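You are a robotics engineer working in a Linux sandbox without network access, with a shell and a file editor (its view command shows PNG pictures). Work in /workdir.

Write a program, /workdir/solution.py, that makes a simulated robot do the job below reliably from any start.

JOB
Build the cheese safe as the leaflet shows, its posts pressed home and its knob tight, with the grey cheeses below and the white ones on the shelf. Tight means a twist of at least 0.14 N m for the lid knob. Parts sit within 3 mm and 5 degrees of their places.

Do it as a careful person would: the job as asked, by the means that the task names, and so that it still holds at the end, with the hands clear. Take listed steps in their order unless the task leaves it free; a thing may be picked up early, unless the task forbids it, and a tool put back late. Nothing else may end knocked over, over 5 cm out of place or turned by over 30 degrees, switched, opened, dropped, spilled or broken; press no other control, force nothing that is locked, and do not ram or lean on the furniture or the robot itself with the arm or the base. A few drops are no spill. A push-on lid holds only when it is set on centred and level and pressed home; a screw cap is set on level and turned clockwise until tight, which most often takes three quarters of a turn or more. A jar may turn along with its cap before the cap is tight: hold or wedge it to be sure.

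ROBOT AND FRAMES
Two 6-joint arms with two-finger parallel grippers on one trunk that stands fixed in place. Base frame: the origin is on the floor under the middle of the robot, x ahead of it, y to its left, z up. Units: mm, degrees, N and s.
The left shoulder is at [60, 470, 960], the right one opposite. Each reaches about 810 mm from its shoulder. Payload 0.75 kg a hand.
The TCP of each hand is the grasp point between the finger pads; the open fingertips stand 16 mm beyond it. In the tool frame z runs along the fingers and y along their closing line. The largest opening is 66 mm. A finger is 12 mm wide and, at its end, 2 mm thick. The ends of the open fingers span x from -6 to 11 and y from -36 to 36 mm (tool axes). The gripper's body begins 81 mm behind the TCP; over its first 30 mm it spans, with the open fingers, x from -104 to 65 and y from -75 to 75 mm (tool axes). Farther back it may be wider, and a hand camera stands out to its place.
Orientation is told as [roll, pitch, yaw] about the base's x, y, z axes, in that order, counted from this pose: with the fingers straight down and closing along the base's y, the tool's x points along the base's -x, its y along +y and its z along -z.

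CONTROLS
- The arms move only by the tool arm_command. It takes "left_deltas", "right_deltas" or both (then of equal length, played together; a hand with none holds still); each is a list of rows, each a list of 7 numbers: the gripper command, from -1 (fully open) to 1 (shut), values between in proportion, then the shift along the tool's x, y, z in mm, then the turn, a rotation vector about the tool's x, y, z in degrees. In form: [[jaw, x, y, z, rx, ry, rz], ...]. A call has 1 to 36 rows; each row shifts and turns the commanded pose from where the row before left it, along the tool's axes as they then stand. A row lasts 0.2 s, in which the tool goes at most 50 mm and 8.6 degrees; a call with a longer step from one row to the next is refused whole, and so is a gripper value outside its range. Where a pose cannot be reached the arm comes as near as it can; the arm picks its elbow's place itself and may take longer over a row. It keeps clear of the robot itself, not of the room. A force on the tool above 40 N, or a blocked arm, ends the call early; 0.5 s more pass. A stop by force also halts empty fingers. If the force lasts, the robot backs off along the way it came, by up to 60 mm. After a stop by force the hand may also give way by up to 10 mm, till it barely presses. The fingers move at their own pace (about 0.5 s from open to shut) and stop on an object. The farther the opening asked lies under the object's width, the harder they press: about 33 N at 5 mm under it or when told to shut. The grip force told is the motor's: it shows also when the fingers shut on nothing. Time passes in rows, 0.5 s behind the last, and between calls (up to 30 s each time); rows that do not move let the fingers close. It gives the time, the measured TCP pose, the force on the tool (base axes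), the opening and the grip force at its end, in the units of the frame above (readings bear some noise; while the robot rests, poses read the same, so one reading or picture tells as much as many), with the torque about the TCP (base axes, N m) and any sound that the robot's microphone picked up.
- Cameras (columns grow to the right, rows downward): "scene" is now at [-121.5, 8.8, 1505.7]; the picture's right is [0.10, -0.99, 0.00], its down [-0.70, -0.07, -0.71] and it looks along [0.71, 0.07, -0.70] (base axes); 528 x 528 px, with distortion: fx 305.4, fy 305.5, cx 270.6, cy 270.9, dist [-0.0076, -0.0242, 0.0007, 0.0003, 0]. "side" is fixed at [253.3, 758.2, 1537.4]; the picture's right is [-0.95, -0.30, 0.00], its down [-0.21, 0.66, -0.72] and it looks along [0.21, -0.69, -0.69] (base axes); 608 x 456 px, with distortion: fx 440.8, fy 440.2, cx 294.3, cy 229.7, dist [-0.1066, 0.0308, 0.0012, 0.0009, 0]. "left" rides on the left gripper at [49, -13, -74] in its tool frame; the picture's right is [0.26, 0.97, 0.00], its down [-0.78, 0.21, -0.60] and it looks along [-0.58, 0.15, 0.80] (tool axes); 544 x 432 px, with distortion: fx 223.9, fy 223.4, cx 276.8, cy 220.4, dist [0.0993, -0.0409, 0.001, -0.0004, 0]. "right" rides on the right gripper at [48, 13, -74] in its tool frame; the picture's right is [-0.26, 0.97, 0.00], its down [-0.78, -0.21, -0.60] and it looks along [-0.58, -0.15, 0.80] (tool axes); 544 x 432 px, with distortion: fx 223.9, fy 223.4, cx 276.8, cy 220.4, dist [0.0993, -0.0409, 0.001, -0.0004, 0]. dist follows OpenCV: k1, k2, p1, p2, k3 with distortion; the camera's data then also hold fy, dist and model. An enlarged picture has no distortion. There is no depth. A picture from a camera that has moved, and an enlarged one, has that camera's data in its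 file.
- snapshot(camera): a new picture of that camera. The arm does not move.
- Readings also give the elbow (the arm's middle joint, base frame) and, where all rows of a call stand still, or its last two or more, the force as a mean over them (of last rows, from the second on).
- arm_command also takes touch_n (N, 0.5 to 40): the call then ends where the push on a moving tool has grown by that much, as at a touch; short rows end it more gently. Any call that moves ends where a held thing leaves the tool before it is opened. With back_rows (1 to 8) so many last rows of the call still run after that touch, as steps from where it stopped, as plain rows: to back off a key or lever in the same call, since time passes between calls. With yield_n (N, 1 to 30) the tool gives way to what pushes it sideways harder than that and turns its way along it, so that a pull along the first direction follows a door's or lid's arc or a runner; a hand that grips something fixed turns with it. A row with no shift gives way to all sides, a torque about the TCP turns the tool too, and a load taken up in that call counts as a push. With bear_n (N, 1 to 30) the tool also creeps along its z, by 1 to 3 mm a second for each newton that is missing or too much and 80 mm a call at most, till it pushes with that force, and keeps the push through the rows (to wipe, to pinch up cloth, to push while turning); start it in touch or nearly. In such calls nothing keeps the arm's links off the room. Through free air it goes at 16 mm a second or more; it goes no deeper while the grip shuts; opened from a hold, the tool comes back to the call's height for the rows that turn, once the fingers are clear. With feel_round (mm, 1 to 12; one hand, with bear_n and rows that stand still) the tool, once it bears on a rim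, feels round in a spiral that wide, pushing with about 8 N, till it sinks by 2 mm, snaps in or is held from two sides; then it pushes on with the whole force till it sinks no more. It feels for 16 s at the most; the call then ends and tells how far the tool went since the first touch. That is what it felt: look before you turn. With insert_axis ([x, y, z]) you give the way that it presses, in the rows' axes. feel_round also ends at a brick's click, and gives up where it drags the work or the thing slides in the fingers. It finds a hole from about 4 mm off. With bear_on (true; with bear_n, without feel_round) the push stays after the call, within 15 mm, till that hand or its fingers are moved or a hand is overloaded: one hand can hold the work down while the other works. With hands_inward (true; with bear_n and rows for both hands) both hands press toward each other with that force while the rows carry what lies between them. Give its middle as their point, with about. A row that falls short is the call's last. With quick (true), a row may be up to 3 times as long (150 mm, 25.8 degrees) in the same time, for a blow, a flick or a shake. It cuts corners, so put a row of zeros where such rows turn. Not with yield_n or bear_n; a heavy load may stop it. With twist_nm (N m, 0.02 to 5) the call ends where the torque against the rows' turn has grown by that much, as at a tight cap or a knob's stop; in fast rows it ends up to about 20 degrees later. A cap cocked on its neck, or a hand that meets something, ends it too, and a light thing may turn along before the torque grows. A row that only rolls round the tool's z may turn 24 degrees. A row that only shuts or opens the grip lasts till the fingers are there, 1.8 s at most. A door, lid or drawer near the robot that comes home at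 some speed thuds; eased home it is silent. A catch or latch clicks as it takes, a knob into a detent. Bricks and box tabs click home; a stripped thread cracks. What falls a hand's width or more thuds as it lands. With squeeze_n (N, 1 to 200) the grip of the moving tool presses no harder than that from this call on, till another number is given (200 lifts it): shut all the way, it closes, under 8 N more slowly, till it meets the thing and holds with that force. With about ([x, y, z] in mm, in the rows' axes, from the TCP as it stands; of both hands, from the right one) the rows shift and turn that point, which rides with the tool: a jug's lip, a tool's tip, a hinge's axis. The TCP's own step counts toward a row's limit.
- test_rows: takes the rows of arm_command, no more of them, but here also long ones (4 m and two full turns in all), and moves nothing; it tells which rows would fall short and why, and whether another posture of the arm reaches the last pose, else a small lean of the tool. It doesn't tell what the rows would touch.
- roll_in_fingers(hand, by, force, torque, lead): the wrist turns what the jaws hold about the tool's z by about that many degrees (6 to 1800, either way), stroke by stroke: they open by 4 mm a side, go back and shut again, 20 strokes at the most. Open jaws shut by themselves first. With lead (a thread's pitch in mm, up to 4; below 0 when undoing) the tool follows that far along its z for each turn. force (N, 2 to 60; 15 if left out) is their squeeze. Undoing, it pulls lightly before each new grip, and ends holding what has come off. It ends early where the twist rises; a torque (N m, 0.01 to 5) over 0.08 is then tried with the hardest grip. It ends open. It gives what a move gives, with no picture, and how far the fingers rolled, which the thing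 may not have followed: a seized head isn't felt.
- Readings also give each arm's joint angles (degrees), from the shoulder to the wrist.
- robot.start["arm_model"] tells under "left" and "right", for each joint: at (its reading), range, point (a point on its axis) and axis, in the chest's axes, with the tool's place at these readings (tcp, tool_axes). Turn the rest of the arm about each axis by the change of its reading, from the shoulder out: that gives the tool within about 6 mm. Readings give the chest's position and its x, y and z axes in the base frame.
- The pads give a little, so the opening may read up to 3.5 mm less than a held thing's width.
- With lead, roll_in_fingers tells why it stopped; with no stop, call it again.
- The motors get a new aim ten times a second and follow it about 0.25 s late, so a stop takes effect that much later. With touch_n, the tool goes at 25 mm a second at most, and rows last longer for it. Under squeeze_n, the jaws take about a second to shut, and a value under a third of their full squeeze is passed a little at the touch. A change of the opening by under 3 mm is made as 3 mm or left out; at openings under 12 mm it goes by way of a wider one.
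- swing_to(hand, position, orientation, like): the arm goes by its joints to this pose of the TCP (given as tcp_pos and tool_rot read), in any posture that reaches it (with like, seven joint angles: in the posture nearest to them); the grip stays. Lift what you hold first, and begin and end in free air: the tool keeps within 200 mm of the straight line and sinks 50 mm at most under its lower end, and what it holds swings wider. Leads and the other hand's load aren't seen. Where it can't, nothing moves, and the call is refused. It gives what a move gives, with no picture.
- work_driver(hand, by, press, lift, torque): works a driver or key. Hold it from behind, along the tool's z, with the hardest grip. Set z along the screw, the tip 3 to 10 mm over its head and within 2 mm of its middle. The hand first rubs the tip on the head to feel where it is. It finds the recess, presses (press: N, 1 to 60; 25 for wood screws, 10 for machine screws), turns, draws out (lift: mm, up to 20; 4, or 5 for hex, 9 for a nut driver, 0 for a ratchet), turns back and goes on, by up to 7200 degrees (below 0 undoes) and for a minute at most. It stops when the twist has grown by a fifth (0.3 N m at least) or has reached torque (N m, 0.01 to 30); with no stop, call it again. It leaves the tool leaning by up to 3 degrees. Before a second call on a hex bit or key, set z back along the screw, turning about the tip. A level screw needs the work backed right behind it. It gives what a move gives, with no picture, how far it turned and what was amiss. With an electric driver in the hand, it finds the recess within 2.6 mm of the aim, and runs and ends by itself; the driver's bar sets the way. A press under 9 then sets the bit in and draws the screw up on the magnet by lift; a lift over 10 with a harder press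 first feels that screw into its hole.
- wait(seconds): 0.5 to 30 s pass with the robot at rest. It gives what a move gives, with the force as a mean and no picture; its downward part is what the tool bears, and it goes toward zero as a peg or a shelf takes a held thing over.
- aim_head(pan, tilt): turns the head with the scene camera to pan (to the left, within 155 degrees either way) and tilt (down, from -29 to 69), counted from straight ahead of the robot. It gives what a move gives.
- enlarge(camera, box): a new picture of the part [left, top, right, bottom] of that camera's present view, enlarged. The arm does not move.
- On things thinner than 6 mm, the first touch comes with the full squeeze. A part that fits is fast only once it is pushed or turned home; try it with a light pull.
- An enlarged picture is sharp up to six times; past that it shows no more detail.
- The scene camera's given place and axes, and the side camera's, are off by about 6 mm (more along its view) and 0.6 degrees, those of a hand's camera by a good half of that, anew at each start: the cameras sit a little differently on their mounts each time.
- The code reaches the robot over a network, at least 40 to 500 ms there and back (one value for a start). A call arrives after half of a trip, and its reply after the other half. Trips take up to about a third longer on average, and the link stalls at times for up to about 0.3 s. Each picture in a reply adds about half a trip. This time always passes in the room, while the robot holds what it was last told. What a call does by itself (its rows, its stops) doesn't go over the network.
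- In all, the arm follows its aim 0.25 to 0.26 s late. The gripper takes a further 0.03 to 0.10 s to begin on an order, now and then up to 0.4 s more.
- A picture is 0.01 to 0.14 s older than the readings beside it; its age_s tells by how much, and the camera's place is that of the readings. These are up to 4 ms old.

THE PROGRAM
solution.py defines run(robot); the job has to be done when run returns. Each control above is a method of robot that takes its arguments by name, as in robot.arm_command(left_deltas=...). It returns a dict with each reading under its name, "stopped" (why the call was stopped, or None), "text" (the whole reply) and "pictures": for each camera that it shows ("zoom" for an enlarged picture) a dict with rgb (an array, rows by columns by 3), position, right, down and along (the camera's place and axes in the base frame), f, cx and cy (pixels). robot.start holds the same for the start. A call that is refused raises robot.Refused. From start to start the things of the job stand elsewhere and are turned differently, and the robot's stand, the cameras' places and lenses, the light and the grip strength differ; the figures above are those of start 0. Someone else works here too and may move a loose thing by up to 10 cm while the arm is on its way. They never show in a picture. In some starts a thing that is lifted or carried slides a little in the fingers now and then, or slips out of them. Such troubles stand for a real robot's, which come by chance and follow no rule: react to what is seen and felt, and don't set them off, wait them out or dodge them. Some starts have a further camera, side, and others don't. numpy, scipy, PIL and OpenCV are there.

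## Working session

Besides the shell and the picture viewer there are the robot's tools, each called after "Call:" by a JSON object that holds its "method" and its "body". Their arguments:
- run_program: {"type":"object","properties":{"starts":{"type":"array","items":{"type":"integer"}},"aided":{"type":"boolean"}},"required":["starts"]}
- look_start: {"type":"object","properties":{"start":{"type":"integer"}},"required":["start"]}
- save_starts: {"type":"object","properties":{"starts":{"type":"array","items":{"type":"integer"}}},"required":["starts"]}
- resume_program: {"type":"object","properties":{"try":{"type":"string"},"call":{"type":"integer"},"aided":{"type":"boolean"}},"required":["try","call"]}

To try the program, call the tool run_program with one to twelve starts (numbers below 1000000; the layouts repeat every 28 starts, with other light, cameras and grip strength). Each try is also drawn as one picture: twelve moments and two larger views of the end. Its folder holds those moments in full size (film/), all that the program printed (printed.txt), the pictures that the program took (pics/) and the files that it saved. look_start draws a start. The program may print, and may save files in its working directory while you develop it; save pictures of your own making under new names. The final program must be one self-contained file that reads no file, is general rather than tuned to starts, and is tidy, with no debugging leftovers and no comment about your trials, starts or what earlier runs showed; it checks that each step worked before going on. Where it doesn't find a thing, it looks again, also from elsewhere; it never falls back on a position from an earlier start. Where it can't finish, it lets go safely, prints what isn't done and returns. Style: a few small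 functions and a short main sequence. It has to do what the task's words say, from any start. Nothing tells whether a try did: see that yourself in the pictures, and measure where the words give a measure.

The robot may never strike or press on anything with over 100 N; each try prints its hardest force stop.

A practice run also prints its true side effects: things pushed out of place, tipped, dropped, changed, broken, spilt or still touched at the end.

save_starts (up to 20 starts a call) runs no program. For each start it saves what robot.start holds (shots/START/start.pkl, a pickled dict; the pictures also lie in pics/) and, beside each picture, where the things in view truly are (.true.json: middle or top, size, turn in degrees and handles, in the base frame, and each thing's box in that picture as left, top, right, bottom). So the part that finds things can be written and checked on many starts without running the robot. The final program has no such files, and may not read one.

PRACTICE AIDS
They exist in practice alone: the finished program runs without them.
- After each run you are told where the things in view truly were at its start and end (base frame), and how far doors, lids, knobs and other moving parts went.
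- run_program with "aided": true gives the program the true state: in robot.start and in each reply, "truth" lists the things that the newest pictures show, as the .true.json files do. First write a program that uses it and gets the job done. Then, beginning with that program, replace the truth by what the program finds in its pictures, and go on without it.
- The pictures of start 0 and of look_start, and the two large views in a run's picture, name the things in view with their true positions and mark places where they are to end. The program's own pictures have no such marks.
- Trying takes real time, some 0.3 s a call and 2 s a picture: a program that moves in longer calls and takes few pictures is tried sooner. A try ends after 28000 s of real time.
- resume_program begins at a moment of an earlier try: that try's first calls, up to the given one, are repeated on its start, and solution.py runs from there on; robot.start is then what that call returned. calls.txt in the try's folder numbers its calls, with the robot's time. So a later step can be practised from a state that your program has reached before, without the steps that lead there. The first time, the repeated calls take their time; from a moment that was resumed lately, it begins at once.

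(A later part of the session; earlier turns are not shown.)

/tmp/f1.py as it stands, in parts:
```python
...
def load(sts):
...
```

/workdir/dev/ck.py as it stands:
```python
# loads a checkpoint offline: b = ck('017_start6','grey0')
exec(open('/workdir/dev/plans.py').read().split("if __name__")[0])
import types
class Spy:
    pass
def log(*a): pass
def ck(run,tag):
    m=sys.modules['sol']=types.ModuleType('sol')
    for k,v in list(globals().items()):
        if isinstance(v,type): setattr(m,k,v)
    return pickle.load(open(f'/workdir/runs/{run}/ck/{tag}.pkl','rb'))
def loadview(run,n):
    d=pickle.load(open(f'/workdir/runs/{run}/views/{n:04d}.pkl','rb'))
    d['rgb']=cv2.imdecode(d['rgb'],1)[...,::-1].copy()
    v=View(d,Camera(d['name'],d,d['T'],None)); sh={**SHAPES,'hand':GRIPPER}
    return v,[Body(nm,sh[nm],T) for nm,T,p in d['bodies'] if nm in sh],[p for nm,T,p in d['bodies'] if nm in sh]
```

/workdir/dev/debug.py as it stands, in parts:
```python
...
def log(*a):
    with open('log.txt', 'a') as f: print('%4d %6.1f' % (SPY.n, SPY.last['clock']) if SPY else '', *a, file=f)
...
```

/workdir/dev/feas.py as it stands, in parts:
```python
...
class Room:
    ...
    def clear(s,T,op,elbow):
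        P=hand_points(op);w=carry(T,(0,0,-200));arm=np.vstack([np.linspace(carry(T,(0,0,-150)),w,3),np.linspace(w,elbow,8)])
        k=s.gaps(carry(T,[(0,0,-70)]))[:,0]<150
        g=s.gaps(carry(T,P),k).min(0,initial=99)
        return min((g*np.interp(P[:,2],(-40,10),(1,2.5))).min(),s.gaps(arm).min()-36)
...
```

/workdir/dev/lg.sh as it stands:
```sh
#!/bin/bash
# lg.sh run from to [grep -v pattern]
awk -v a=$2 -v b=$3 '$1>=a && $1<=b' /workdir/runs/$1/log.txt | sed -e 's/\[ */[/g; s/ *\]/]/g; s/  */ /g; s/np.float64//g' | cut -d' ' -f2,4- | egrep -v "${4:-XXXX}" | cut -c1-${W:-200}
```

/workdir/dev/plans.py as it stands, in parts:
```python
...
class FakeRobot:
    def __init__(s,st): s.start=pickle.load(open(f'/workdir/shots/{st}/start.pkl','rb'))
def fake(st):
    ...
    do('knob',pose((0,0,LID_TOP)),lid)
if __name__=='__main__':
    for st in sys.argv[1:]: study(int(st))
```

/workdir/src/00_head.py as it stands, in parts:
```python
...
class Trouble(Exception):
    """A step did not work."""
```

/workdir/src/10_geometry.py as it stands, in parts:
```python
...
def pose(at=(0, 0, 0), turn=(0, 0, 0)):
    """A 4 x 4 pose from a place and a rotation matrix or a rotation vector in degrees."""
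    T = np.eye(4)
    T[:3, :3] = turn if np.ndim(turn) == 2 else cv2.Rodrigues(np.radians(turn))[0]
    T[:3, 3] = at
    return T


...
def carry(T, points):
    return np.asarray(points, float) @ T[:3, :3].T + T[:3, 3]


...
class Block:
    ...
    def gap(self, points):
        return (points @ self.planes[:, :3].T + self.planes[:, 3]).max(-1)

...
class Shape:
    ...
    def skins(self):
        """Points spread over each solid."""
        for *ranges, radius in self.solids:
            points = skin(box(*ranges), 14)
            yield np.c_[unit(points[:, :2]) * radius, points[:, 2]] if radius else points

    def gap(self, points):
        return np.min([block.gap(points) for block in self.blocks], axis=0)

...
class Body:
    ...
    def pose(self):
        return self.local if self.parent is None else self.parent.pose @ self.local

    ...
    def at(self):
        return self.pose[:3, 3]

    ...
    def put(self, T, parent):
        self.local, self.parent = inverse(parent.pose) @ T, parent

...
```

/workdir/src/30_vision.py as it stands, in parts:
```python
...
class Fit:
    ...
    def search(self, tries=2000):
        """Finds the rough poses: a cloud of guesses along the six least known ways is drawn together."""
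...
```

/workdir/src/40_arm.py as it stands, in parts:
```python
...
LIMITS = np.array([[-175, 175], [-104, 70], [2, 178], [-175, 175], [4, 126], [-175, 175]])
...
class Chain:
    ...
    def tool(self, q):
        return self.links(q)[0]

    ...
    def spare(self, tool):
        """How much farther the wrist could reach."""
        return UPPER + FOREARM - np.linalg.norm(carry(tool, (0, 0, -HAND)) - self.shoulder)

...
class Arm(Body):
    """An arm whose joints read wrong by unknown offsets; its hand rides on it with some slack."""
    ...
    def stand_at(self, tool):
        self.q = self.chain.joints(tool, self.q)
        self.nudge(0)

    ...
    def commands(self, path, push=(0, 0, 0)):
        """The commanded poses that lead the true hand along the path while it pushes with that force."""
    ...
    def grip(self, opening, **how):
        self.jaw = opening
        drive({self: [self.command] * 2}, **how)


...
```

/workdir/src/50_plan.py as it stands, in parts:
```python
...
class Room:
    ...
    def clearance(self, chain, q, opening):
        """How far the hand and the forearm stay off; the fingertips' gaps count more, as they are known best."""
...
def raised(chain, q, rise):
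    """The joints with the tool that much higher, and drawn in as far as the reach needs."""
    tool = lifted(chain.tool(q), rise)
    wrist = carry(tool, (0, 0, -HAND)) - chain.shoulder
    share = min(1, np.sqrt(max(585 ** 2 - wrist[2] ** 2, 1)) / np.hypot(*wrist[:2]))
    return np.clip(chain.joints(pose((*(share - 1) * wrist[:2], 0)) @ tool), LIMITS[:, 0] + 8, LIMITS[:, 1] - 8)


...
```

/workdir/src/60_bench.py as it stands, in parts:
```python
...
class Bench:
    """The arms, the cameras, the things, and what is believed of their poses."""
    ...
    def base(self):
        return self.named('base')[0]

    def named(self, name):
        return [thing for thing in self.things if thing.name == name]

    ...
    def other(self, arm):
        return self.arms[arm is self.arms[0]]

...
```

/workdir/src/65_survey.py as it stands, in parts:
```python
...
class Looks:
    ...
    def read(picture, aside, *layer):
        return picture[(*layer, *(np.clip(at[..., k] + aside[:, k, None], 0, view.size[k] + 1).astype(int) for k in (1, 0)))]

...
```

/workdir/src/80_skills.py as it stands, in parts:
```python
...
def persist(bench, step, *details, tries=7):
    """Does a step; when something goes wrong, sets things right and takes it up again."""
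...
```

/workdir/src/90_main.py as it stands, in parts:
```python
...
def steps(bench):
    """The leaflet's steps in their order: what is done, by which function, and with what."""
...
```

View /tmp/m.png

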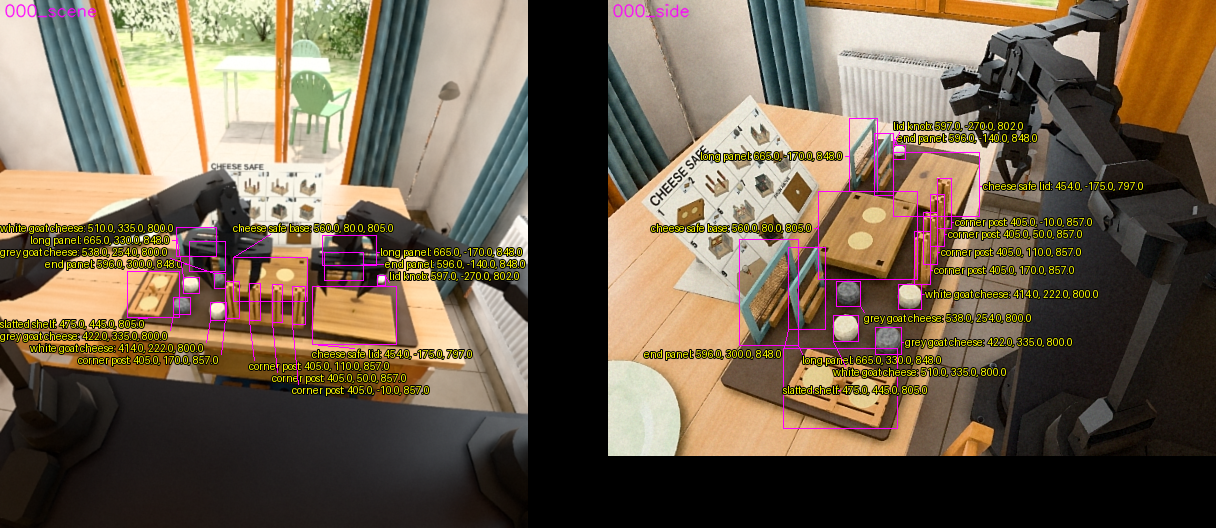

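```bash
cd /workdir; W=200 dev/lg.sh 023_start47 711 1000 "fit |> (sink|line|with|choose|grasp)|TEXT" | egrep -v "move . [0-9] " | cut -c1-170 | head -70
```

```text
711 LEFT long panel [0.27 -0.05 -0.62 0.11 0.08 0.01] sits True
711 TRUE in base [-65. 1. 64.] tilt 0 yaw -1.0 | believed [-64.6 -0.2 63.4] | base [518.0, 134.0, 805.0] -90.0 [516.9 137.6 826.9]
711 STATE offs [0.3 -0.08 0.03 -1.86 0.91 0.86] [0.6 -0.26 0.25 0.37 -1.75 -1.63] cam [2.38 0.61 -4.02 0.17 -0.18 -0.23] [1.07 -0.71 -2.06 0.02 -0.01 -0.09] eye [-1.15 -7
711 CHECKPOINT 14 call 711
711 STEP 15 lid
711 PLAN lid left final cost 4.3 grip [-4.75 -2.74 34.] tilt 44 roll 0 head -59 30 spare 53 57 slide 0
713 move r 31 at [411. -688.6 1135.3] err [0.36 0.5 0.19] [-0.08 -0.31 -0.] F [1.6 -1.8 1.4] op 16.4 
715 move l 39 at [446.6 -103.1 855.9] err [-2.62 -1.75 -8.05] [0.74 0.77 0.15] F [-0.3 0.1 0.3] op 26.9 
724 TROUBLE the lid is not where it was @ miss<grasp<take<mount
728 move l 45 at [407.4 690.2 1131.5] err [-3.25 1.07 -3.64] [-0.94 0.64 1.2] F [2.5 1.5 1.1] op 10.1 
732 PLAN lid left final cost 4.1 grip [-3.6 -9.88 28.41] tilt 50 roll 180 head -20 -110 spare 34 45 slide 0
735 move l 50 at [406.4 -86.7 839.9] err [-1.81 2.05 -6.53] [0.22 0.12 0.58] F [-0.1 -0.7 1.6] op 25.9 
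746 > put_in
746 TROUBLE there is no clear way @ travel<put_in<mount
748 > put_in
748 TROUBLE there is no clear way @ travel<put_in<mount
750 > put_back
750 > put_in
752 move r 16 at [453.8 -319.5 902.1] err [-0.3 -1.47 -5.79] [0.19 1.54 -0.19] F [-0.3 -0.5 1.3] op 66.1 
787 REL None () [-0.09 0.16 18.58 0.04 -0.16 0.43]
787 TRUE in base [-63. -242. -11.] tilt 1 yaw 0.0 | believed [-0.1 0.1 35.6] | base [518.0, 134.0, 805.0] -90.0 [453.6 -105.5 785.9]
791 REL True (np.int64(6),) [-2.94 0.26 4.46 -0.03 0.06 0.31]
791 TRUE in base [-63. -240. -25.] tilt 2 yaw 0.0 | believed [-2.9 0.3 21.5] | base [518.0, 134.0, 805.0] -90.0 [453.6 -105.5 785.8]
795 REL True (-1,) [-0.9 1.76 -0.09 1.3 -0.52 -0.06]
795 TRUE in base [-62. -242. -29.] tilt 0 yaw 0.0 | believed [-1.1 1.4 16.9] | base [518.0, 134.0, 805.0] -90.0 [453.6 -105.5 785.8]
799 REL True (-1,) [-0.02 0.49 0.55 0.83 -0.53 -0.34]
799 TRUE in base [-63. -243. -28.] tilt 0 yaw 0.0 | believed [-0.2 0.2 17.5] | base [518.0, 134.0, 805.0] -90.0 [453.6 -105.5 785.8]
799 > leave
804 LEFT lid [-0.03 1.75 0.56 0.43 -0.57 -0.28] sits True
804 TRUE in base [-63. -243. -29.] tilt 0 yaw 0.0 | believed [-0.2 1.6 17.6] | base [518.0, 134.0, 805.0] -90.0 [453.6 -105.5 785.8]
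804 PLAN lid left final cost 4.3 grip [-8.49 -4.9 29.83] tilt 44 roll 180 head -61 30 spare 55 59 slide 0
805 move r 17 at [415. -691.7 1145.7] err [4.33 -2.63 10.58] [-0.7 -1.28 0.16] F [-0.5 0. -1.2] op 66.1 
807 move l 49 at [452.7 -96.1 868.1] err [1.63 0.61 6.89] [-0.45 -0.77 -0.2] F [0.3 -0.9 0.6] op 25.9 
818 > put_in
818 TROUBLE there is no clear way @ travel<put_in<mount
820 > put_in
820 TROUBLE there is no clear way @ travel<put_in<mount
822 > put_back
822 > put_in
825 move r 21 at [403.3 -310.7 900.2] err [2.65 -0.15 -8.05] [-0.04 1.31 -0.11] F [1. 0.3 0.] op 66.1 
848 REL None () [-1.21 -0.05 16.65 -0.16 0.2 0.08]
848 TRUE in base [-61. -242. -12.] tilt 1 yaw 0.0 | believed [-1.1 -0. 33.6] | base [518.0, 134.0, 805.0] -90.0 [455.4 -105.4 786.3]
852 REL True (np.int64(6),) [-1.9 -0.58 1.26 -0.24 0.44 0.1]
852 TRUE in base [-62. -241. -28.] tilt 1 yaw 0.0 | believed [-1.8 -0.5 18.3] | base [518.0, 134.0, 805.0] -90.0 [455.4 -105.4 786.4]
856 REL True (-1,) [0.81 -0.3 -0.28 0.78 0.26 0.2]
856 TRUE in base [-62. -244. -29.] tilt 0 yaw 0.0 | believed [0.9 -0.5 16.7] | base [518.0, 134.0, 805.0] -90.0 [455.4 -105.4 786.4]
860 REL True (-1,) [0.1 3.49 0.84 0.57 -0.43 0.2]
860 TRUE in base [-59. -244. -28.] tilt 1 yaw 0.0 | believed [-0. 3.3 17.8] | base [518.0, 134.0, 805.0] -90.0 [455.4 -105.4 786.4]
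864 REL True (-1,) [-0.59 3.28 -0.1 0.8 0.26 -0.33]
864 TRUE in base [-58. -242. -29.] tilt 0 yaw -1.0 | believed [-0.5 3. 16.9] | base [518.0, 134.0, 805.0] -90.0 [455.4 -105.4 786.4]
864 > leave
869 LEFT lid [-0.45 4.68 0.45 0.03 0.36 -0.31] sits False
869 TRUE in base [-58. -243. -29.] tilt 0 yaw -1.0 | believed [-0.3 4.7 17.4] | base [518.0, 134.0, 805.0] -90.0 [455.4 -105.4 786.4]
869 PLAN lid left final cost 4.3 grip [-4.75 -2.74 34.] tilt 44 roll 0 head -61 30 spare 47 58 slide 0
871 move r 20 at [412.6 -688. 1144.2] err [1.99 1.08 9.08] [-0.63 -1.26 -0.2] F [-1. 0.8 -2.3] op 66.1 
873 move l 37 at [459.6 -103. 871.9] err [1.62 -2.81 6.19] [-0.55 -0.54 -0.28] F [0.4 -1.7 1.] op 25.9 
884 TROUBLE the lid is not seen in the hand @ look<take<mount<_run_code
886 > put_in
888 move l 27 at [510.1 133.8 1000.9] err [-1.41 -1.3 -4.81] [-0.22 0.85 -0.01] F [0.8 -0.9 -2.4] op 7.0 
890 move r 29 at [460.9 -65.5 1058.9] err [-0.41 1.91 -7.7] [-0.26 0.93 0.1] F [-1.1 1.1 1.1] op 66.1 
911 REL None () [0.93 -0.23 12.41 -0.08 -0.23 0.03]
911 TRUE in base [0. 0. 146.] tilt 2 yaw -1.0 | believed [0.9 -0.2 151.4] | base [518.0, 134.0, 805.0] -90.0 [516.1 137.4 827.7]
915 REL True ((-1.0),) [0.56 0.31 1.93 0.61 1.76 -0.21]
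915 TRUE in base [0. 0. 135.] tilt 0 yaw -1.0 | believed [1.1 0.1 140.9] | base [518.0, 134.0, 805.0] -90.0 [516. 137.5 827.7]
919 REL True ((-1.0),) [0.28 1.37 2.22 0.56 1.64 0.21]
919 TRUE in base [0. 1. 135.] tilt 0 yaw -1.0 | believed [0.8 1.2 141.2] | base [518.0, 134.0, 805.0] -90.0 [516. 137.5 827.8]
923 REL True ((-1.0),) [0.68 1.27 2.08 0.5 1.63 0.35]
923 TRUE in base [0. 1. 135.] tilt 0 yaw -1.0 | believed [1.2 1.1 141.1] | base [518.0, 134.0, 805.0] -90.0 [515.9 137.5 827.8]
923 > leave
928 LEFT lid [0.69 0.7 1.92 0.14 1.03 0.02] sits False
```

```bash
cd /workdir; cat > dev/sum.py <<'E'
import re,sys,glob
for f in sorted(glob.glob(f'/workdir/runs/{sys.argv[1]}*/log.txt')):
    L=[l.split(None,2) for l in open(f) if l[:4].strip().isdigit() or l[:5].strip().isdigit()]
    out=[];last=None;step=None;n0=0;tr=0;fin=''
    for i,(n,t,l) in enumerate(L):
        if l.startswith(('STEP','END')):
            if step is not None: out.append(f'{step}:{int(n)-n0}'+'!'*min(tr,3)+fin)
            step,n0,tr,fin=l.split()[1],int(n),0,''
        if l.startswith('TROUBLE'): tr+=1
        m=re.search(r'\| base \[(\S+), (\S+), \S+\] (\S+)',l)
        if m:
            b=[float(x) for x in m.groups()]
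            if last and (abs(b[0]-last[0])+abs(b[1]-last[1])>4 or abs(b[2]-last[2])>1.5): fin+='<%d:%d,%d,%d>'%(int(n),b[0]-last[0],b[1]-last[1],b[2]-last[2]) if step!='6' else ''
            last=b
    print(f.split('/')[-2][9:],' '.join(out))
E
python3 dev/sum.py 023; for s in 28 33 40 46; do grep TWIST runs/023_start$s/log.txt | tail -14 | awk '{printf "%s ",$4}'; echo; done
```

```text
28 0:23 1:62 2:67 3:45 4:74 5:26 6:100 7:90 8:86 9:79 10:82 11:37 12:41 13:75 14:74 15:71 16:116 17:202
29 0:22 1:55 2:45 3:45 4:40 5:26 6:37 7:33 8:65 9:61 10:66 11:36 12:32 13:123!!!
33 0:24 1:63 2:44 3:66 4:60 5:25 6:36 7:39 8:80 9:73 10:138 11:50 12:37 13:58 14:64 15:102 16:28 17:233
34 0:24 1:84<108:4,1,-1> 2:46 3:74 4:40 5:32 6:57 7:85 8:67 9:89 10:71 11:63 12:95 13:266!!! 14:76 15:113!!!
37 
38 0:24 1:60 2:68 3:42 4:60 5:27 6:41 7:43 8:53 9:83 10:49 11:28!!!
40 0:23 1:44 2:63 3:44 4:42 5:28 6:42 7:33 8:56 9:89 10:54 11:33 12:38 13:70 14:63 15:58! 16:41 17:218
46 0:22 1:60 2:68 3:45 4:67 5:26 6:63! 7:35 8:67 9:89 10:77 11:46 12:35 13:71 14:68 15:166! 16:45 17:215
47 0:22 1:53 2:48 3:43 4:40 5:23 6:37 7:32 8:67 9:82 10:57 11:35 12:51 13:61 14:60! 15:259!!! 16:229!!!
48 0:24 1:44 2:67 3:42 4:66 5:24 6:104 7:34 8:58 9:79 10:54 11:40 12:51! 13:62 14:63 15:120!!!
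50 0:24 1:44 2:64 3:40 4:51 5:26 6:48 7:329!!!
54 0:24 1:48 2:67 3:51 4:39 5:24 6:208!!!
0.05 0.06 0.06 0.1 0.04 0.04 0.12 0.17 0.17 0.19 0.24 0.22 0.24 0.28 
0.11 0.07 0.09 0.08 0.06 0.09 0.11 0.13 0.14 0.17 0.22 0.25 0.25 0.34 
0.06 0.08 0.08 0.06 0.05 0.06 0.1 0.05 0.1 0.2 0.23 0.24 0.3 0.3 
0.05 0.01 0.03 0.11 0.06 0.05 0.04 0.04 0.08 0.21 0.24 0.25 0.25 0.28 
```

```bash
cd /workdir; for s in 48 34; do grep "TRUE" runs/023_start$s/log.txt | tail -1 | cut -c1-200; grep TRUTH runs/023_start$s/log.txt | cut -c1-100; python3 - <<E
import pickle,glob
last=None
for f in sorted(glob.glob('/workdir/runs/023_start$s/views/*.pkl')):
    d=pickle.load(open(f,'rb'))
    b=[(t['centre'],t['yaw']) for t in d['truth'] or [] if t['name']=='cheese safe base']
    if b and b!=last: print(f[-8:-4],b,end='; '); last=b
print()
E
done; python3 - <<E
import pickle,glob
for f in sorted(glob.glob('/workdir/runs/023_start48/pano/*.pkl')):
    d=pickle.load(open(f,'rb'))
    print(f[-8:-4],[(t['centre'],t['yaw']) for t in d['truth'] or [] if t['name']=='cheese safe base'])
E
```

```text
 812 1518.5    TRUE in base [-65.3   0.8  64. ] tilt 0 yaw 0.0 | believed [-64.7   0.6  63.7] | base [509.0, 37.0, 805.0] -84.0 [507.8  41.  825.3]
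 932 1766.1 TRUTH [('base', 509.0, 37.0, 805.0, 0, -84.0), ('end panel', 500.0, 127.0, 890.0, 0, 6.0
0013 [([560.0, 30.0, 805.0], -90.0)]; 0254 [([560.0, 29.0, 805.0], -90.0)]; 0258 [([561.0, 29.0, 805.0], -90.0)]; 0261 [([521.0, 30.0, 805.0], -90.0)]; 0298 [([520.0, 30.0, 805.0], -89.0)]; 0303 [([518.0, 31.0, 805.0], -88.0)]; 0310 [([515.0, 33.0, 805.0], -87.0)]; 0318 [([514.0, 34.0, 805.0], -86.0)]; 0322 [([512.0, 36.0, 805.0], -85.0)]; 0326 [([509.0, 37.0, 805.0], -84.0)]; 0331 [([508.0, 37.0, 805.0], -84.0)]; 0742 [([509.0, 37.0, 805.0], -84.0)]; 
1169 1846.2    TRUE in base [-65.4   0.2  64. ] tilt 0 yaw 0.0 | believed [-64.6  -0.3  63.7] | base [527.0, -25.0, 805.0] -96.0 [536.4 -23.5 825.3]
1282 2015.6 TRUTH [('base', 527.0, -25.0, 805.0, 0, -96.0), ('end panel', 536.0, 65.0, 890.0, 0, -6.
0013 [([560.0, -20.0, 805.0], -90.0)]; 0083 [([561.0, -21.0, 805.0], -91.0)]; 0087 [([563.0, -22.0, 805.0], -92.0)]; 0095 [([564.0, -23.0, 805.0], -93.0)]; 0106 [([568.0, -22.0, 805.0], -94.0)]; 0139 [([567.0, -22.0, 805.0], -94.0)]; 0152 [([567.0, -23.0, 805.0], -94.0)]; 0216 [([568.0, -24.0, 805.0], -94.0)]; 0266 [([568.0, -24.0, 805.0], -95.0)]; 0282 [([569.0, -25.0, 805.0], -94.0)]; 0289 [([568.0, -25.0, 805.0], -94.0)]; 0292 [([525.0, -28.0, 805.0], -95.0)]; 0294 [([527.0, -23.0, 805.0], -95.0)]; 0502 [([528.0, -23.0, 805.0], -95.0)]; 0852 [([526.0, -24.0, 805.0], -96.0)]; 1162 [([527.0, -25.0, 805.0], -96.0)]; 
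0009 [([560.0, 30.0, 805.0], -90.0)]
0647 [([508.0, 37.0, 805.0], -84.0)]
0830 [([509.0, 37.0, 805.0], -84.0)]
0846 [([509.0, 37.0, 805.0], -84.0)]
0861 [([509.0, 37.0, 805.0], -84.0)]
0878 [([509.0, 37.0, 805.0], -84.0)]
0895 [([509.0, 37.0, 805.0], -84.0)]
0912 [([509.0, 37.0, 805.0], -84.0)]
0931 [([509.0, 37.0, 805.0], -84.0)]
```

```bash
cd /workdir; W=150 dev/lg.sh 023_start48 266 336 "fit |> " | cut -c1-150 | head -60; W=150 dev/lg.sh 023_start34 66 108 "fit |> " | cut -c1-150 | head -40
```

```text
266 move r 5 at [406.4 -61.7 875.2] err [-0.09 -0.44 -0.69] [-0.14 0.13 0.15] F [1.2 3.2 -1.4] op 43.8 {'free': False}
267 STATE offs [-1.1 0.16 0.02 0.73 1.61 -3.35] [0.87 0.39 -0.23 -2.13 -0.9 -0.14] cam [1.99 1.25 -2.79 -0.1 0.25 0.15] [-2.42 -3.5 -1.29 -0.1 -0.17 -
267 CHECKPOINT 5 call 267
267 STEP 6 grey cheese
267 PLAN grey cheese left final cost 1.6 grip [-3.25 -2.73 19.07] tilt 44 roll 180 head 40 -89 spare 289 34 slide 0
269 move r 51 at [408.8 -686.3 1133.8] err [-1.79 2.76 -1.34] [0.02 0.09 0.04] F [-0.7 -0.1 -1.3] op 43.8 
270 move l 8 at [334.1 287.3 871.7] err [-0.01 -0.75 -0.11] [-0.18 -0.15 0.51] F [1.3 -2.4 -1.6] op 63.9 
272 move l 4 at [338.9 294.1 837.3] err [0.16 1.54 0.28] [0.37 -0.05 -0.15] F [0.6 -0.5 1.4] op 63.9 
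274 move l 4 at [344.3 297.3 801.6] err [0.76 -0.08 -0.64] [0.1 0.07 0.05] F [-0.9 0.8 1.5] op 63.9 
277 move l 4 at [345.5 296.9 840.8] err [1.26 -0.37 -0.56] [0.03 0.18 0.06] F [0.6 0.4 -1.9] op 51.2 {'free': False}
281 move l 47 at [523.1 -5.5 864.5] err [2.31 1.9 1.34] [0.19 -0.67 0.24] F [0.8 -0.6 0.] op 51.2 
283 move r 21 at [465.1 -215.6 932.9] err [-1.77 0.97 -0.79] [-0.34 -0.07 -0.06] F [-0.4 0.4 -0.3] op 65.8 
287 move l 6 at [521.6 -7.9 855.8] err [1.56 0.67 -0.93] [-0.05 0.02 0.28] F [-3.8 2.9 -1.1] op 51.2 
288 move l 1 at [520.8 -7.4 855.6] err [0.74 1.17 -1.11] [0.15 0.1 0.13] F [4.4 -4.2 -1.] op 51.2 
289 move l 1 at [520.9 -7.9 854.4] err [0.85 0.67 -2.32] [0.04 -0.08 0.03] F [3.4 -3.8 -1.5] op 51.2 
290 move l 1 at [520.8 -8.7 857.8] err [0.8 -0.14 1.06] [-0.24 0.02 0.49] F [3.2 -2.9 -2.6] op 51.2 
294 move l 3 at [523.4 -4.4 851.2] err [4.12 5.08 -2.26] [0.34 -0.07 0.46] F [-2.4 3.2 -1.9] op 51.2 
295 move l 1 at [523.1 -5.2 852.4] err [3.75 4.28 -1.07] [0.44 -0.26 0.22] F [1.4 1.3 -2.3] op 51.2 
296 move l 1 at [522.4 -6.8 855.2] err [3.07 2.63 1.73] [0.04 -0.07 0.25] F [1.9 0. -1.6] op 51.2 
297 move l 1 at [521.5 -9.1 854.7] err [2.14 0.33 1.31] [-0.06 -0.26 0.13] F [2.5 1.3 1.1] op 51.2 
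301 move l 1 at [518.8 -8.2 853.2] err [0.11 1.49 -0.31] [0.64 -0.14 -0.25] F [0.7 2. -1.9] op 51.2 
302 move l 1 at [519.3 -9.8 854.1] err [0.56 -0.11 0.57] [0.24 -0.24 -0.01] F [5. -3.2 -0.1] op 51.2 
306 move l 1 at [519. -10.9 854.4] err [0.64 -1.05 1.18] [0.15 -0.44 -0.77] F [7.1 -5.5 -0.7] op 51.2 
307 move l 1 at [518.8 -10.3 853.8] err [0.42 -0.46 0.6] [-0.23 0.03 -0.22] F [4. -3.5 -1.6] op 51.2 
308 move l 1 at [517.4 -8.9 853.] err [-0.99 0.97 -0.18] [0.29 0.21 0.22] F [3.2 -0.7 -2.3] op 51.2 
309 move l 1 at [517.5 -10.3 854.1] err [-0.88 -0.47 0.91] [0.07 0.12 -0.25] F [-3.8 2. 0.1] op 51.2 
313 move l 1 at [517.9 -9.4 851.9] err [-0.13 0.56 -0.79] [0.23 -0.19 0.28] F [-2.1 4.7 -1.8] op 51.2 
314 move l 1 at [517.6 -11.2 852.2] err [-0.46 -1.22 -0.55] [-0.1 0.48 0.17] F [-1.2 0.9 -0.5] op 51.2 
315 move l 1 at [517.1 -9.5 850.3] err [-1. 0.5 -2.45] [-0. 0.2 -0.24] F [4.6 -4.8 -0.5] op 51.2 
316 move l 1 at [516.6 -11.9 850.8] err [-1.42 -1.89 -1.87] [-0.19 -0. -0.08] F [-3.3 5. -0.2] op 51.2 
316 REL None () [2.42 0.13 2.14 0.12 -0.14 -0.08]
316 TRUE in base [-0.4 -48.1 18.] tilt 2 yaw -27.0 | believed [-1.5 -46.9 18.1] | base [514.0, 34.0, 805.0] -86.0 [520.7 33.7 824.8]
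317 move l 1 at [517.2 -11.6 848.4] err [-0.83 -1.56 0.73] [-0.18 -0.19 -0.21] F [0. -1.6 7.2] op 51.0 {'free': False}
320 REL True ((-1.0),) [0.61 1.07 -1.34 -2.72 1.69 -1.22]
320 TRUE in base [0.6 -48.2 16.] tilt 0 yaw -28.0 | believed [0.7 -47. 14.6] | base [514.0, 34.0, 805.0] -86.0 [516.6 35.6 824.6]
321 move l 3 at [519. -6.6 850.2] err [2.92 1.74 2.19] [-0.07 -0.22 -0.17] F [6.1 -6.2 -0.7] op 51.0 {'free': False}
324 REL True ((-1.0),) [-0.56 4.71 1.13 1.3 -1.64 -1.43]
324 TRUE in base [2.9 -47.4 18.] tilt 3 yaw -28.0 | believed [4. -47. 17.1] | base [512.0, 36.0, 805.0] -85.0 [512.6 39.6 824.6]
325 move l 2 at [516.5 -1.7 848.4] err [2.81 2.49 0.7] [0.17 -0.21 0.11] F [-0.6 4. -1.2] op 51.0 {'free': False}
328 REL True ((-1.0),) [-2.91 3.15 -0.26 0.24 0.3 -1.58]
328 TRUE in base [4.4 -44.7 17.] tilt 1 yaw -27.0 | believed [4.2 -44.8 15.7] | base [509.0, 37.0, 805.0] -84.0 [509.4 41.2 824.6]
330 move l 6 at [489.9 -29.7 914.5] err [-4.8 -4.07 0.91] [-0.04 0.17 -0.3] F [-3.9 4.7 -1.2] op 59.0 {'free': False}
333 LEFT grey cheese [-1.43 2.59 -0.06 0. -0. -0.32] sits False
333 TRUE in base [3.3 -45.6 16.] tilt 0 yaw -27.0 | believed [2.9 -45.6 15.9] | base [508.0, 37.0, 805.0] -84.0 [508.6 41.1 824.7]
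333 PLAN grey cheese left final cost 1.9 grip [-3.25 -2.73 19.07] tilt 44 roll 180 head -84 -83 spare 53 57 slide 0
335 move r 21 at [408.8 -687.3 1133.6] err [-1.83 1.79 -1.53] [-0.17 0.56 -0.06] F [0.9 0.2 -0.6] op 65.8 
336 move l 17 at [515.9 14.2 914.8] err [1.12 -0.01 1.73] [-0.06 -0.11 0.02] F [0.2 -1. 1.1] op 64.0 
66 move l 1 at [629.1 78.1 928.8] err [-1.01 0.69 -1.93] [0.07 0.32 0.19] F [1.8 -2.6 0.2] op 22.8 
67 move l 1 at [631.1 76.7 933.4] err [1.05 -0.65 2.69] [-0.17 -0.03 -0.29] F [1.2 -1.5 -1.6] op 22.8 
68 move l 1 at [630.1 79.8 927.5] err [0.02 2.42 -3.15] [0.37 0.27 0.2] F [-1. 2. 0.] op 22.8 
72 move l 1 at [628.8 78.1 927.4] err [-1.17 0.68 -3.37] [0.38 0.48 0.07] F [0.4 -1.2 -1.4] op 22.8 
73 move l 1 at [629.8 76.9 932.] err [-0.22 -0.46 1.17] [0.08 -0.06 -0.13] F [-0.4 0.3 -2.4] op 22.8 
73 REL None () [-0.35 0.12 21.17 -0.06 -0.08 -0.13]
73 TRUE in base [67. 94. 79.] tilt 0 yaw 0.0 | believed [64.8 94.6 78.2] | base [560.0, -20.0, 805.0] -90.0 [567.1 -17.2 826.2]
74 move l 3 at [632.4 77.5 925.7] err [2.44 0.11 5.86] [-0.19 -1.02 -0.38] F [-0.6 -1.3 4.2] op 22.8 {'free': False}
78 move l 13 at [631.9 77.7 918.5] err [1.99 0.34 -1.28] [-0.14 0.19 -0.14] F [-0.6 -0.7 0.5] op 22.8 {'push': (0, 0, -2), 'free': False}
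81 REL True (np.int64(9),) [0.35 -0.55 7.33 1.74 0.13 -0.03]
81 TRUE in base [68. 95. 65.] tilt 2 yaw 0.0 | believed [67.3 95.5 64.3] | base [560.0, -20.0, 805.0] -90.0 [567.2 -17.3 826.3]
82 move l 3 at [632.9 76.4 910.6] err [2.44 -0.46 1.22] [-0.23 -0.03 -0.25] F [-0.5 0.3 0.6] op 22.8 {'free': False}
85 REL True ((-1.0),) [-0.62 -0.46 1.08 1.14 0.41 0.03]
85 TRUE in base [66.3 95.2 58.] tilt 1 yaw 0.0 | believed [66.6 94.8 58.1] | base [561.0, -21.0, 805.0] -91.0 [568.3 -17.8 826.4]
86 move l 1 at [633.8 74.3 913.6] err [1.61 -1.5 4.36] [-0.25 -0.48 -0.51] F [2. -3.3 -1.2] op 22.8 {'free': False}
90 move l 13 at [636.2 73.3 910.1] err [1.4 -0.94 0.77] [0.31 -0.27 -0.27] F [-0.1 0.1 3.4] op 22.8 {'push': (0, 0, -2), 'free': False}
93 REL True ((-1.0),) [-0.54 -0.42 0.76 1.05 -0.12 -0.05]
93 TRUE in base [66.7 95.4 58.] tilt 1 yaw 0.0 | believed [66.5 94.3 57.8] | base [563.0, -22.0, 805.0] -92.0 [570.3 -18.7 826.4]
94 move l 1 at [637.8 71.9 912.4] err [1.69 -1.49 3.26] [-0.17 -0.36 -0.28] F [2.4 -3. -1.6] op 22.8 {'free': False}
97 REL True ((-1.0),) [-0.8 -0.51 2.98 0.36 0.33 0.14]
97 TRUE in base [65.1 95.5 61.] tilt 0 yaw 1.0 | believed [65.9 94.5 60.] | base [564.0, -23.0, 805.0] -93.0 [571.5 -19.4 826.4]
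98 move l 3 at [638.5 71.4 909.5] err [0.25 -0.45 0.45] [0.12 -0.16 -0.3] F [-1.2 2.3 9.8] op 22.8 {'push': (0, 0, -10), 'free': False}
99 move l 3 at [639.4 71.8 909.1] err [1.15 -0.07 0.03] [-0.02 -0.01 0.05] F [-1.3 2.7 14.3] op 22.8 {'push': (0, 0, -16), 'free': False}
100 move l 3 at [639.1 73. 909.6] err [0.9 1.16 0.48] [-0.48 0.39 0.45] F [4.2 -2.5 10.3] op 22.8 {'push': (0, 0, -22), 'free': False}
101 move l 3 at [639. 74. 909.2] err [0.78 2.13 0.17] [-1.05 0.79 0.65] F [2.4 -0.9 15.2] op 22.8 {'push': (0, 0, -28), 'free': False}
102 TEXT arm_command None ['heard: snap'] 'snap'
102 move l 3 at [633.9 73.1 875.7] err [-4.25 1.19 -33.41] [0.48 3.06 0.17] F [5. -4.7 15.1] op 22.8 {'push': (0, 0, -34), 'free': False}
103 move l 2 at [632.4 68.8 892.3] err [-5.82 -3.04 -17.73] [1.83 1.17 -0.82] F [-0.2 -1.3 -7.5] op 22.8 {'free': False}
105 move l 5 at [591. 68.7 937.] err [1.41 -0.76 3.26] [-0.16 -0.38 -0.3] F [2.9 -3.1 -1.3] op 34.0 {'free': False}
108 LEFT post [-0.07 -0.07 -0.58 0.02 -0.03 0.43] sits True
108 TRUE in base [63.5 95.7 57.] tilt 0 yaw 1.0 | believed [65.1 94.9 56.4] | base [568.0, -22.0, 805.0] -94.0 [574.4 -18.9 826.5]
108 STATE offs [1.29 0.15 -0.2 -4.46 -1.38 -2.41] [-0.55 0.85 -1.3 0.67 0.54 -0.19] cam [0.68 0.96 -0.8 0.27 0.27 0.54] [0.18 0.93 -2.79 -0.23 0.11 0.
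108 CHECKPOINT 1 call 108
108 STEP 2 post
108 PLAN post right final cost 1.5 grip [0. -4.96 59.4] tilt 60 roll 180 head 89 -4 spare 212 69 slide 0
```

```bash
cd /workdir; for s in 29 46 40 33; do echo "== $s"; for a in l r; do grep -E "move $a +[0-9]+ at \[ ?4(0|1)[0-9]\.[0-9]* +-?6[89]" runs/023_start$s/log.txt | sed -e 's/\[ */[/g; s/  */ /g' | python3 -c "
import sys,re
print('$a',' '.join('%s(%s)'%(l.split()[0],','.join('%.0f'%float(x) for x in re.search(r'err \[(.*?)\]',l)[1].split())) for l in sys.stdin))"; done; done;  dev/lg.sh 023_start46 700 716 "fit |> " | cut -c1-150
```

```text
== 29
l 2(0,-1,1) 15(0,0,-0) 370(0,1,0) 605(-1,-4,-6) 629(-2,0,-5) 651(-5,-0,-4) 664(-1,-0,-4) 682(2,1,-7)
r 5(0,1,1) 22(1,1,1) 79(1,0,-0) 124(0,2,-3) 169(1,0,-0) 235(-1,3,-2) 272(-3,2,-2) 305(-2,2,-1) 431(-2,3,-6) 497(-2,2,-6) 533(-2,2,-7) 565(-2,1,-6) 607(-4,-1,-12) 673(-2,1,-8)
== 46
l 2(-1,-1,3) 15(1,1,-0) 294(4,0,-4) 455(4,3,1) 773(5,2,0) 840(6,3,0) 1261(6,2,3)
r 5(-1,0,1) 22(1,0,-0) 84(-1,-1,1) 152(0,0,-2) 197(-1,-1,-3) 290(0,-0,-2) 353(-0,2,-1) 388(1,-1,-1) 544(-1,-0,-0) 621(-1,0,1) 667(-0,0,-1) 702(0,-1,-0) 963(-0,-2,3) 1007(-1,-0,1) 1052(0,-1,1)
== 40
l 3(-0,-0,1) 16(0,1,1) 69(-0,0,1) 176(1,0,3) 377(-1,-1,0) 661(-1,-2,1) 724(-0,-2,2) 782(-0,-1,0) 1035(1,1,4)
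r 6(-0,0,-0) 23(1,0,0) 132(3,-1,2) 246(1,1,0) 288(1,0,3) 321(-1,0,-1) 466(3,-1,1) 520(1,-1,-1) 553(1,-1,1) 591(1,-1,0) 823(-0,-1,3)
== 33
l 3(-0,-1,1) 17(-1,-0,-0) 89(-0,0,1) 199(-0,-0,2) 439(-1,-2,-1) 737(-3,-2,5) 859(-2,-1,5) 961(-2,-2,8) 1216(-3,-1,4)
r 6(0,1,0) 24(0,0,-0) 97(1,0,0) 133(0,1,0) 281(-1,-0,-1) 284(2,3,-0) 320(0,2,1) 359(1,0,-1) 512(2,2,-0) 580(1,0,-1) 650(0,-0,-0) 700(-1,1,-2) 795(-1,4,-2) 895(-3,3,2) 989(-2,4,2)
700 LEFT white cheese [-0.89 0.27 0.09 0. -0. -0.1] sits True
700 TRUE in base [-1.8 44. 89.] tilt 0 yaw 31.0 | believed [-0.8 44.6 88.5] | base [523.0, 135.0, 805.0] -91.0 [523. 139.2 825.5]
700 STATE offs [-1.09 -0.38 0.97 1.58 -0.58 0.19] [0.46 0.17 -0.48 0.31 -1.22 -1.05] cam [2.09 0.96 6.65 0.53 0.36 -0.07] [2.26 -1.61 2.7 0.03 -0.1 0.
700 CHECKPOINT 12 call 700
700 STEP 13 long panel
700 PLAN long panel left final cost 10.8 grip [0. 7.56 119.9] tilt 60 roll 180 head -81 -91 spare 20 48 slide 10
702 move r 31 at [410.9 -690.4 1134.7] err [0.23 -1.26 -0.48] [-0.13 -0.07 0.14] F [0.2 0.8 -1.1] op 65.5 
704 move l 31 at [666.4 392.5 949.5] err [3.11 -0.66 1.39] [0.27 0.03 -0.63] F [-6.1 -0.7 -0.8] op 25.9 
706 move l 3 at [664.8 392.6 922.7] err [1.37 -0.47 -2.8] [-0.14 0.58 -0.34] F [7.2 0.5 -0.1] op 25.9 
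708 move l 2 at [667.5 392.9 920.3] err [4.07 -0.17 17.19] [0.23 -1.06 -0.37] F [1.4 1. 0.] op 25.9 
709 move l 2 at [666.3 392.8 911.2] err [2.92 -0.26 8.15] [0.12 -0.69 -0.23] F [4.5 0. -0.1] op 25.9 
710 move l 1 at [666.4 393. 912.1] err [3.01 -0.06 9.06] [0.12 -0.8 -0.36] F [-1.4 0.3 -0.1] op 25.9 
711 move l 1 at [667.2 393.1 912.2] err [3.81 -0.02 9.15] [0.04 -0.96 -0.1] F [1.9 -0.5 0.5] op 25.9 
714 move l 3 at [667.4 392.3 954.] err [1.16 -0.3 9.68] [0.55 -0.58 -0.87] F [-1.3 0.1 -1.2] op 4.8 {'free': False}
716 move l 31 at [585.3 141.5 1094.7] err [-1.35 -2.63 5.28] [-0.75 -0.81 -0.21] F [-5.3 2.4 -3.1] op 4.8 
```

```bash
cd /workdir; cp -r src old/src_023
cat > dev/sim.py <<'E'
# kinematic dry run of the whole job: python3 dev/sim.py layouts...
exec(open('/workdir/dev/ck.py').read())
import traceback
STAT={}
def note(k,v): STAT[k]=min(STAT.get(k,1e9),v)
def drive(commands,**how):
    for arm,goals in commands.items():
        room=B.room(arm.load,B.other(arm).parts)
        for T in goals:
            note('spare',arm.chain.spare(T)); arm.stand_at(T); arm.command=T
            note('lim',min((arm.q-LIMITS[:,0]).min(),(LIMITS[:,1]-arm.q).min()))
            if TRAVEL[0]:
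                note('hand',room.clearance(arm.chain,arm.q,max(arm.jaw,arm.opening)))
                if arm.load: note('load',min(room.gap(carry(arm.load.pose,p)) for p in arm.load.shape.skins()))
        arm.heard+='snap'
        if arm.jaw>0: arm.opening=arm.jaw
        elif not arm.load: arm.opening=WIDTH[0]
        arm.twist=.3 if STAT.get('n',0)>30 else 0; STAT['n']=STAT.get('n',0)+1
TRAVEL=[0];WIDTH=[0]
Arm.lag=lambda s,q,w:0*q
Arm.sync=lambda s,*a,**k:None
Bench.look=lambda *a,**k:None
Bench.match=lambda s,v,seen,*a,**k:seen
Bench.view=lambda *a,**k:None
_t=Bench.travel
def travel(s,*a):
    TRAVEL[0]=1
    try: _t(s,*a)
    finally: TRAVEL[0]=0
Bench.travel=travel
_g=grasp
def grasp(b,p):
    WIDTH[0]=p.kind.width-1; OUT.append('%s%s%s/%.0f'%(p.arm.name[0],'' if p.final else '>',('g%.0f'%p.grip[1,3] if 'panel' in p.thing.name else ''),p.cost)); PL.append(p); _g(b,p)
def trouble_init(s,*a):
    Exception.__init__(s,*a); OUT.append('!'+a[0][-14:]+'@'+'<'.join(f.name for f in traceback.extract_stack()[-3:-6:-1]))
Trouble.__init__=trouble_init
_w=Bench.watch
def watch(s,arm,*a):
    _w(s,arm,*a)
    if s.watcher is None: OUT.append('nowatch')
Bench.watch=watch
def dry(st,first=1,last=99,jig=0):
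    global B,OUT,PL
    B=fake(st); OUT=[];PL=[]; t=time.time(); r=np.random.default_rng(st)
    off=pose(r.normal(size=3)*jig*(1,1,.5))
    B.table.local=off@B.table.local
    for a in B.arms: a.command=a.hand.pose; a.twist=0
    for k,(what,step,*d) in enumerate(steps(B)):
        if k==0 or k>last: continue
        if k<first:
            if step is mount:
                th=[x for x in B.named(d[0].name) if x not in B.mounted][0]; th.local,th.parent=d[0].local,d[0].parent; B.mounted.append(th)
            else: B.base.put(pose(d[0]-B.base.at)@B.base.pose,B.table)
            continue
        STAT.clear(); OUT.append('| %d'%k)
        try: persist(B,step,*d,tries=3)
        except Trouble: OUT.append('GAVEUP'); break
        OUT+=['%s=%.0f'%(n,STAT[n]) for n,lim in (('spare',10),('lim',4),('hand',5),('load',5)) if STAT.get(n,99)<lim]
    print(st,'y0',round(B.base.at[1]),' '.join(OUT),'%.0fs'%(time.time()-t),flush=True)
if __name__=='__main__':
    first,last,jig=map(int,sys.argv[1].split(','))
    for st in sys.argv[2:]: dry(int(st),first,last,jig)
E
(python3 dev/sim.py 1,99,0 19 & python3 dev/sim.py 1,99,0 22; wait) 2>&1 | cut -c1-900
```

```text
19 y0 133 | 1 l/1 | 2 l/2 | 3 l/1 | 4 l/1 | 5 l/2 r/3 | 6 l/1 | 7 l/2 | 8 lg6/1 | 9 rg-46/7 | 10 l/1 | 11 l/2 | 12 l/2 | 13 lg8/10 | 14 rg-83/11 | 15 l/4 | 16 r>/1 !s no clear way@travel<put_in<mount !s no clear way@travel<put_in<mount nowatch r>/1 !s no clear way@travel<put_in<mount GAVEUP 25s
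22 y0 -71 | 1 l/2 | 2 r/1 | 3 l/2 | 4 r/1 | 5 l/2 r/2 | 6 r/6 | 7 l>/1 r/2 load=5 | 8 lg7/4 | 9 rg-6/1 | 10 l/3 | 11 l>/1 r/3 load=5 | 12 l>/1 r/3 load=5 | 13 rg-58/10 | 14 lg58/9 | 15 r/2 | 16 r/1 | 17 44s
```

```bash
cd /workdir; cat > /tmp/r.py <<'E'
exec(open('/workdir/dev/sim.py').read().split("if __name__")[0])
_route=route
def route(arm,room,goal,least=.4):
    out=_route(arm,room,goal,least)
    if out is None and least<.5:
        chain,start=arm.chain,arm.joints
        load = [carry(arm.load.local, points) for points in arm.load.shape.skins()] if arm.load else []
        print('start',start.round(),chain.tool(start)[:3,3].round(),'goal',goal.round(),chain.tool(goal)[:3,3].round())
        for first,last in ((190,190),(50,190),(0,0)):
            knots = [start] + [raised(chain, q, rise) for q, rise in ((start, first), (goal, last)) if rise] + [goal]
            for a,b in zip(knots,knots[1:]):
                print(first,last,b.round(),[(round(room.clearance(chain,q,arm.opening)),round(min(room.gap(carry(chain.tool(q),p)) for p in load))) for q in np.linspace(a,b,8)])
        raise SystemExit
    return out
dry(19,16,16)
E
python3 /tmp/r.py
```

```text
start [ 34.  40.  85. -57.  35. -93.] [ 597. -221.  840.] goal [  65.   45.   74.  -49.   32. -109.] [397.  68. 840.]
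190 190 [  34.   26.   69.  -36.   56. -123.] [(40, 30), (40, 40), (40, 40), (40, 40), (40, 40), (40, 40), (40, 40), (40, 40)]
190 190 [  65.   34.   57.  -29.   55. -135.] [(40, 40), (40, 40), (40, 40), (40, 40), (40, 40), (40, 40), (40, 40), (40, 40)]
190 190 [  65.   45.   74.  -49.   32. -109.] [(40, 40), (40, 20), (28, 8), (19, 7), (22, 23), (24, 24), (25, 19), (34, 14)]
50 190 [  34.   34.   83.  -50.   39. -102.] [(40, 30), (40, 37), (40, 40), (40, 40), (40, 40), (40, 40), (40, 40), (40, 40)]
50 190 [  65.   34.   57.  -29.   55. -135.] [(40, 40), (40, 40), (40, 40), (40, 40), (32, 39), (37, 2), (40, 22), (40, 40)]
50 190 [  65.   45.   74.  -49.   32. -109.] [(40, 40), (40, 20), (28, 8), (19, 7), (22, 23), (24, 24), (25, 19), (34, 14)]
0 0 [  65.   45.   74.  -49.   32. -109.] [(40, 30), (40, 30), (40, 14), (39, 29), (1, 29), (0, 1), (0, 0), (34, 14)]
```

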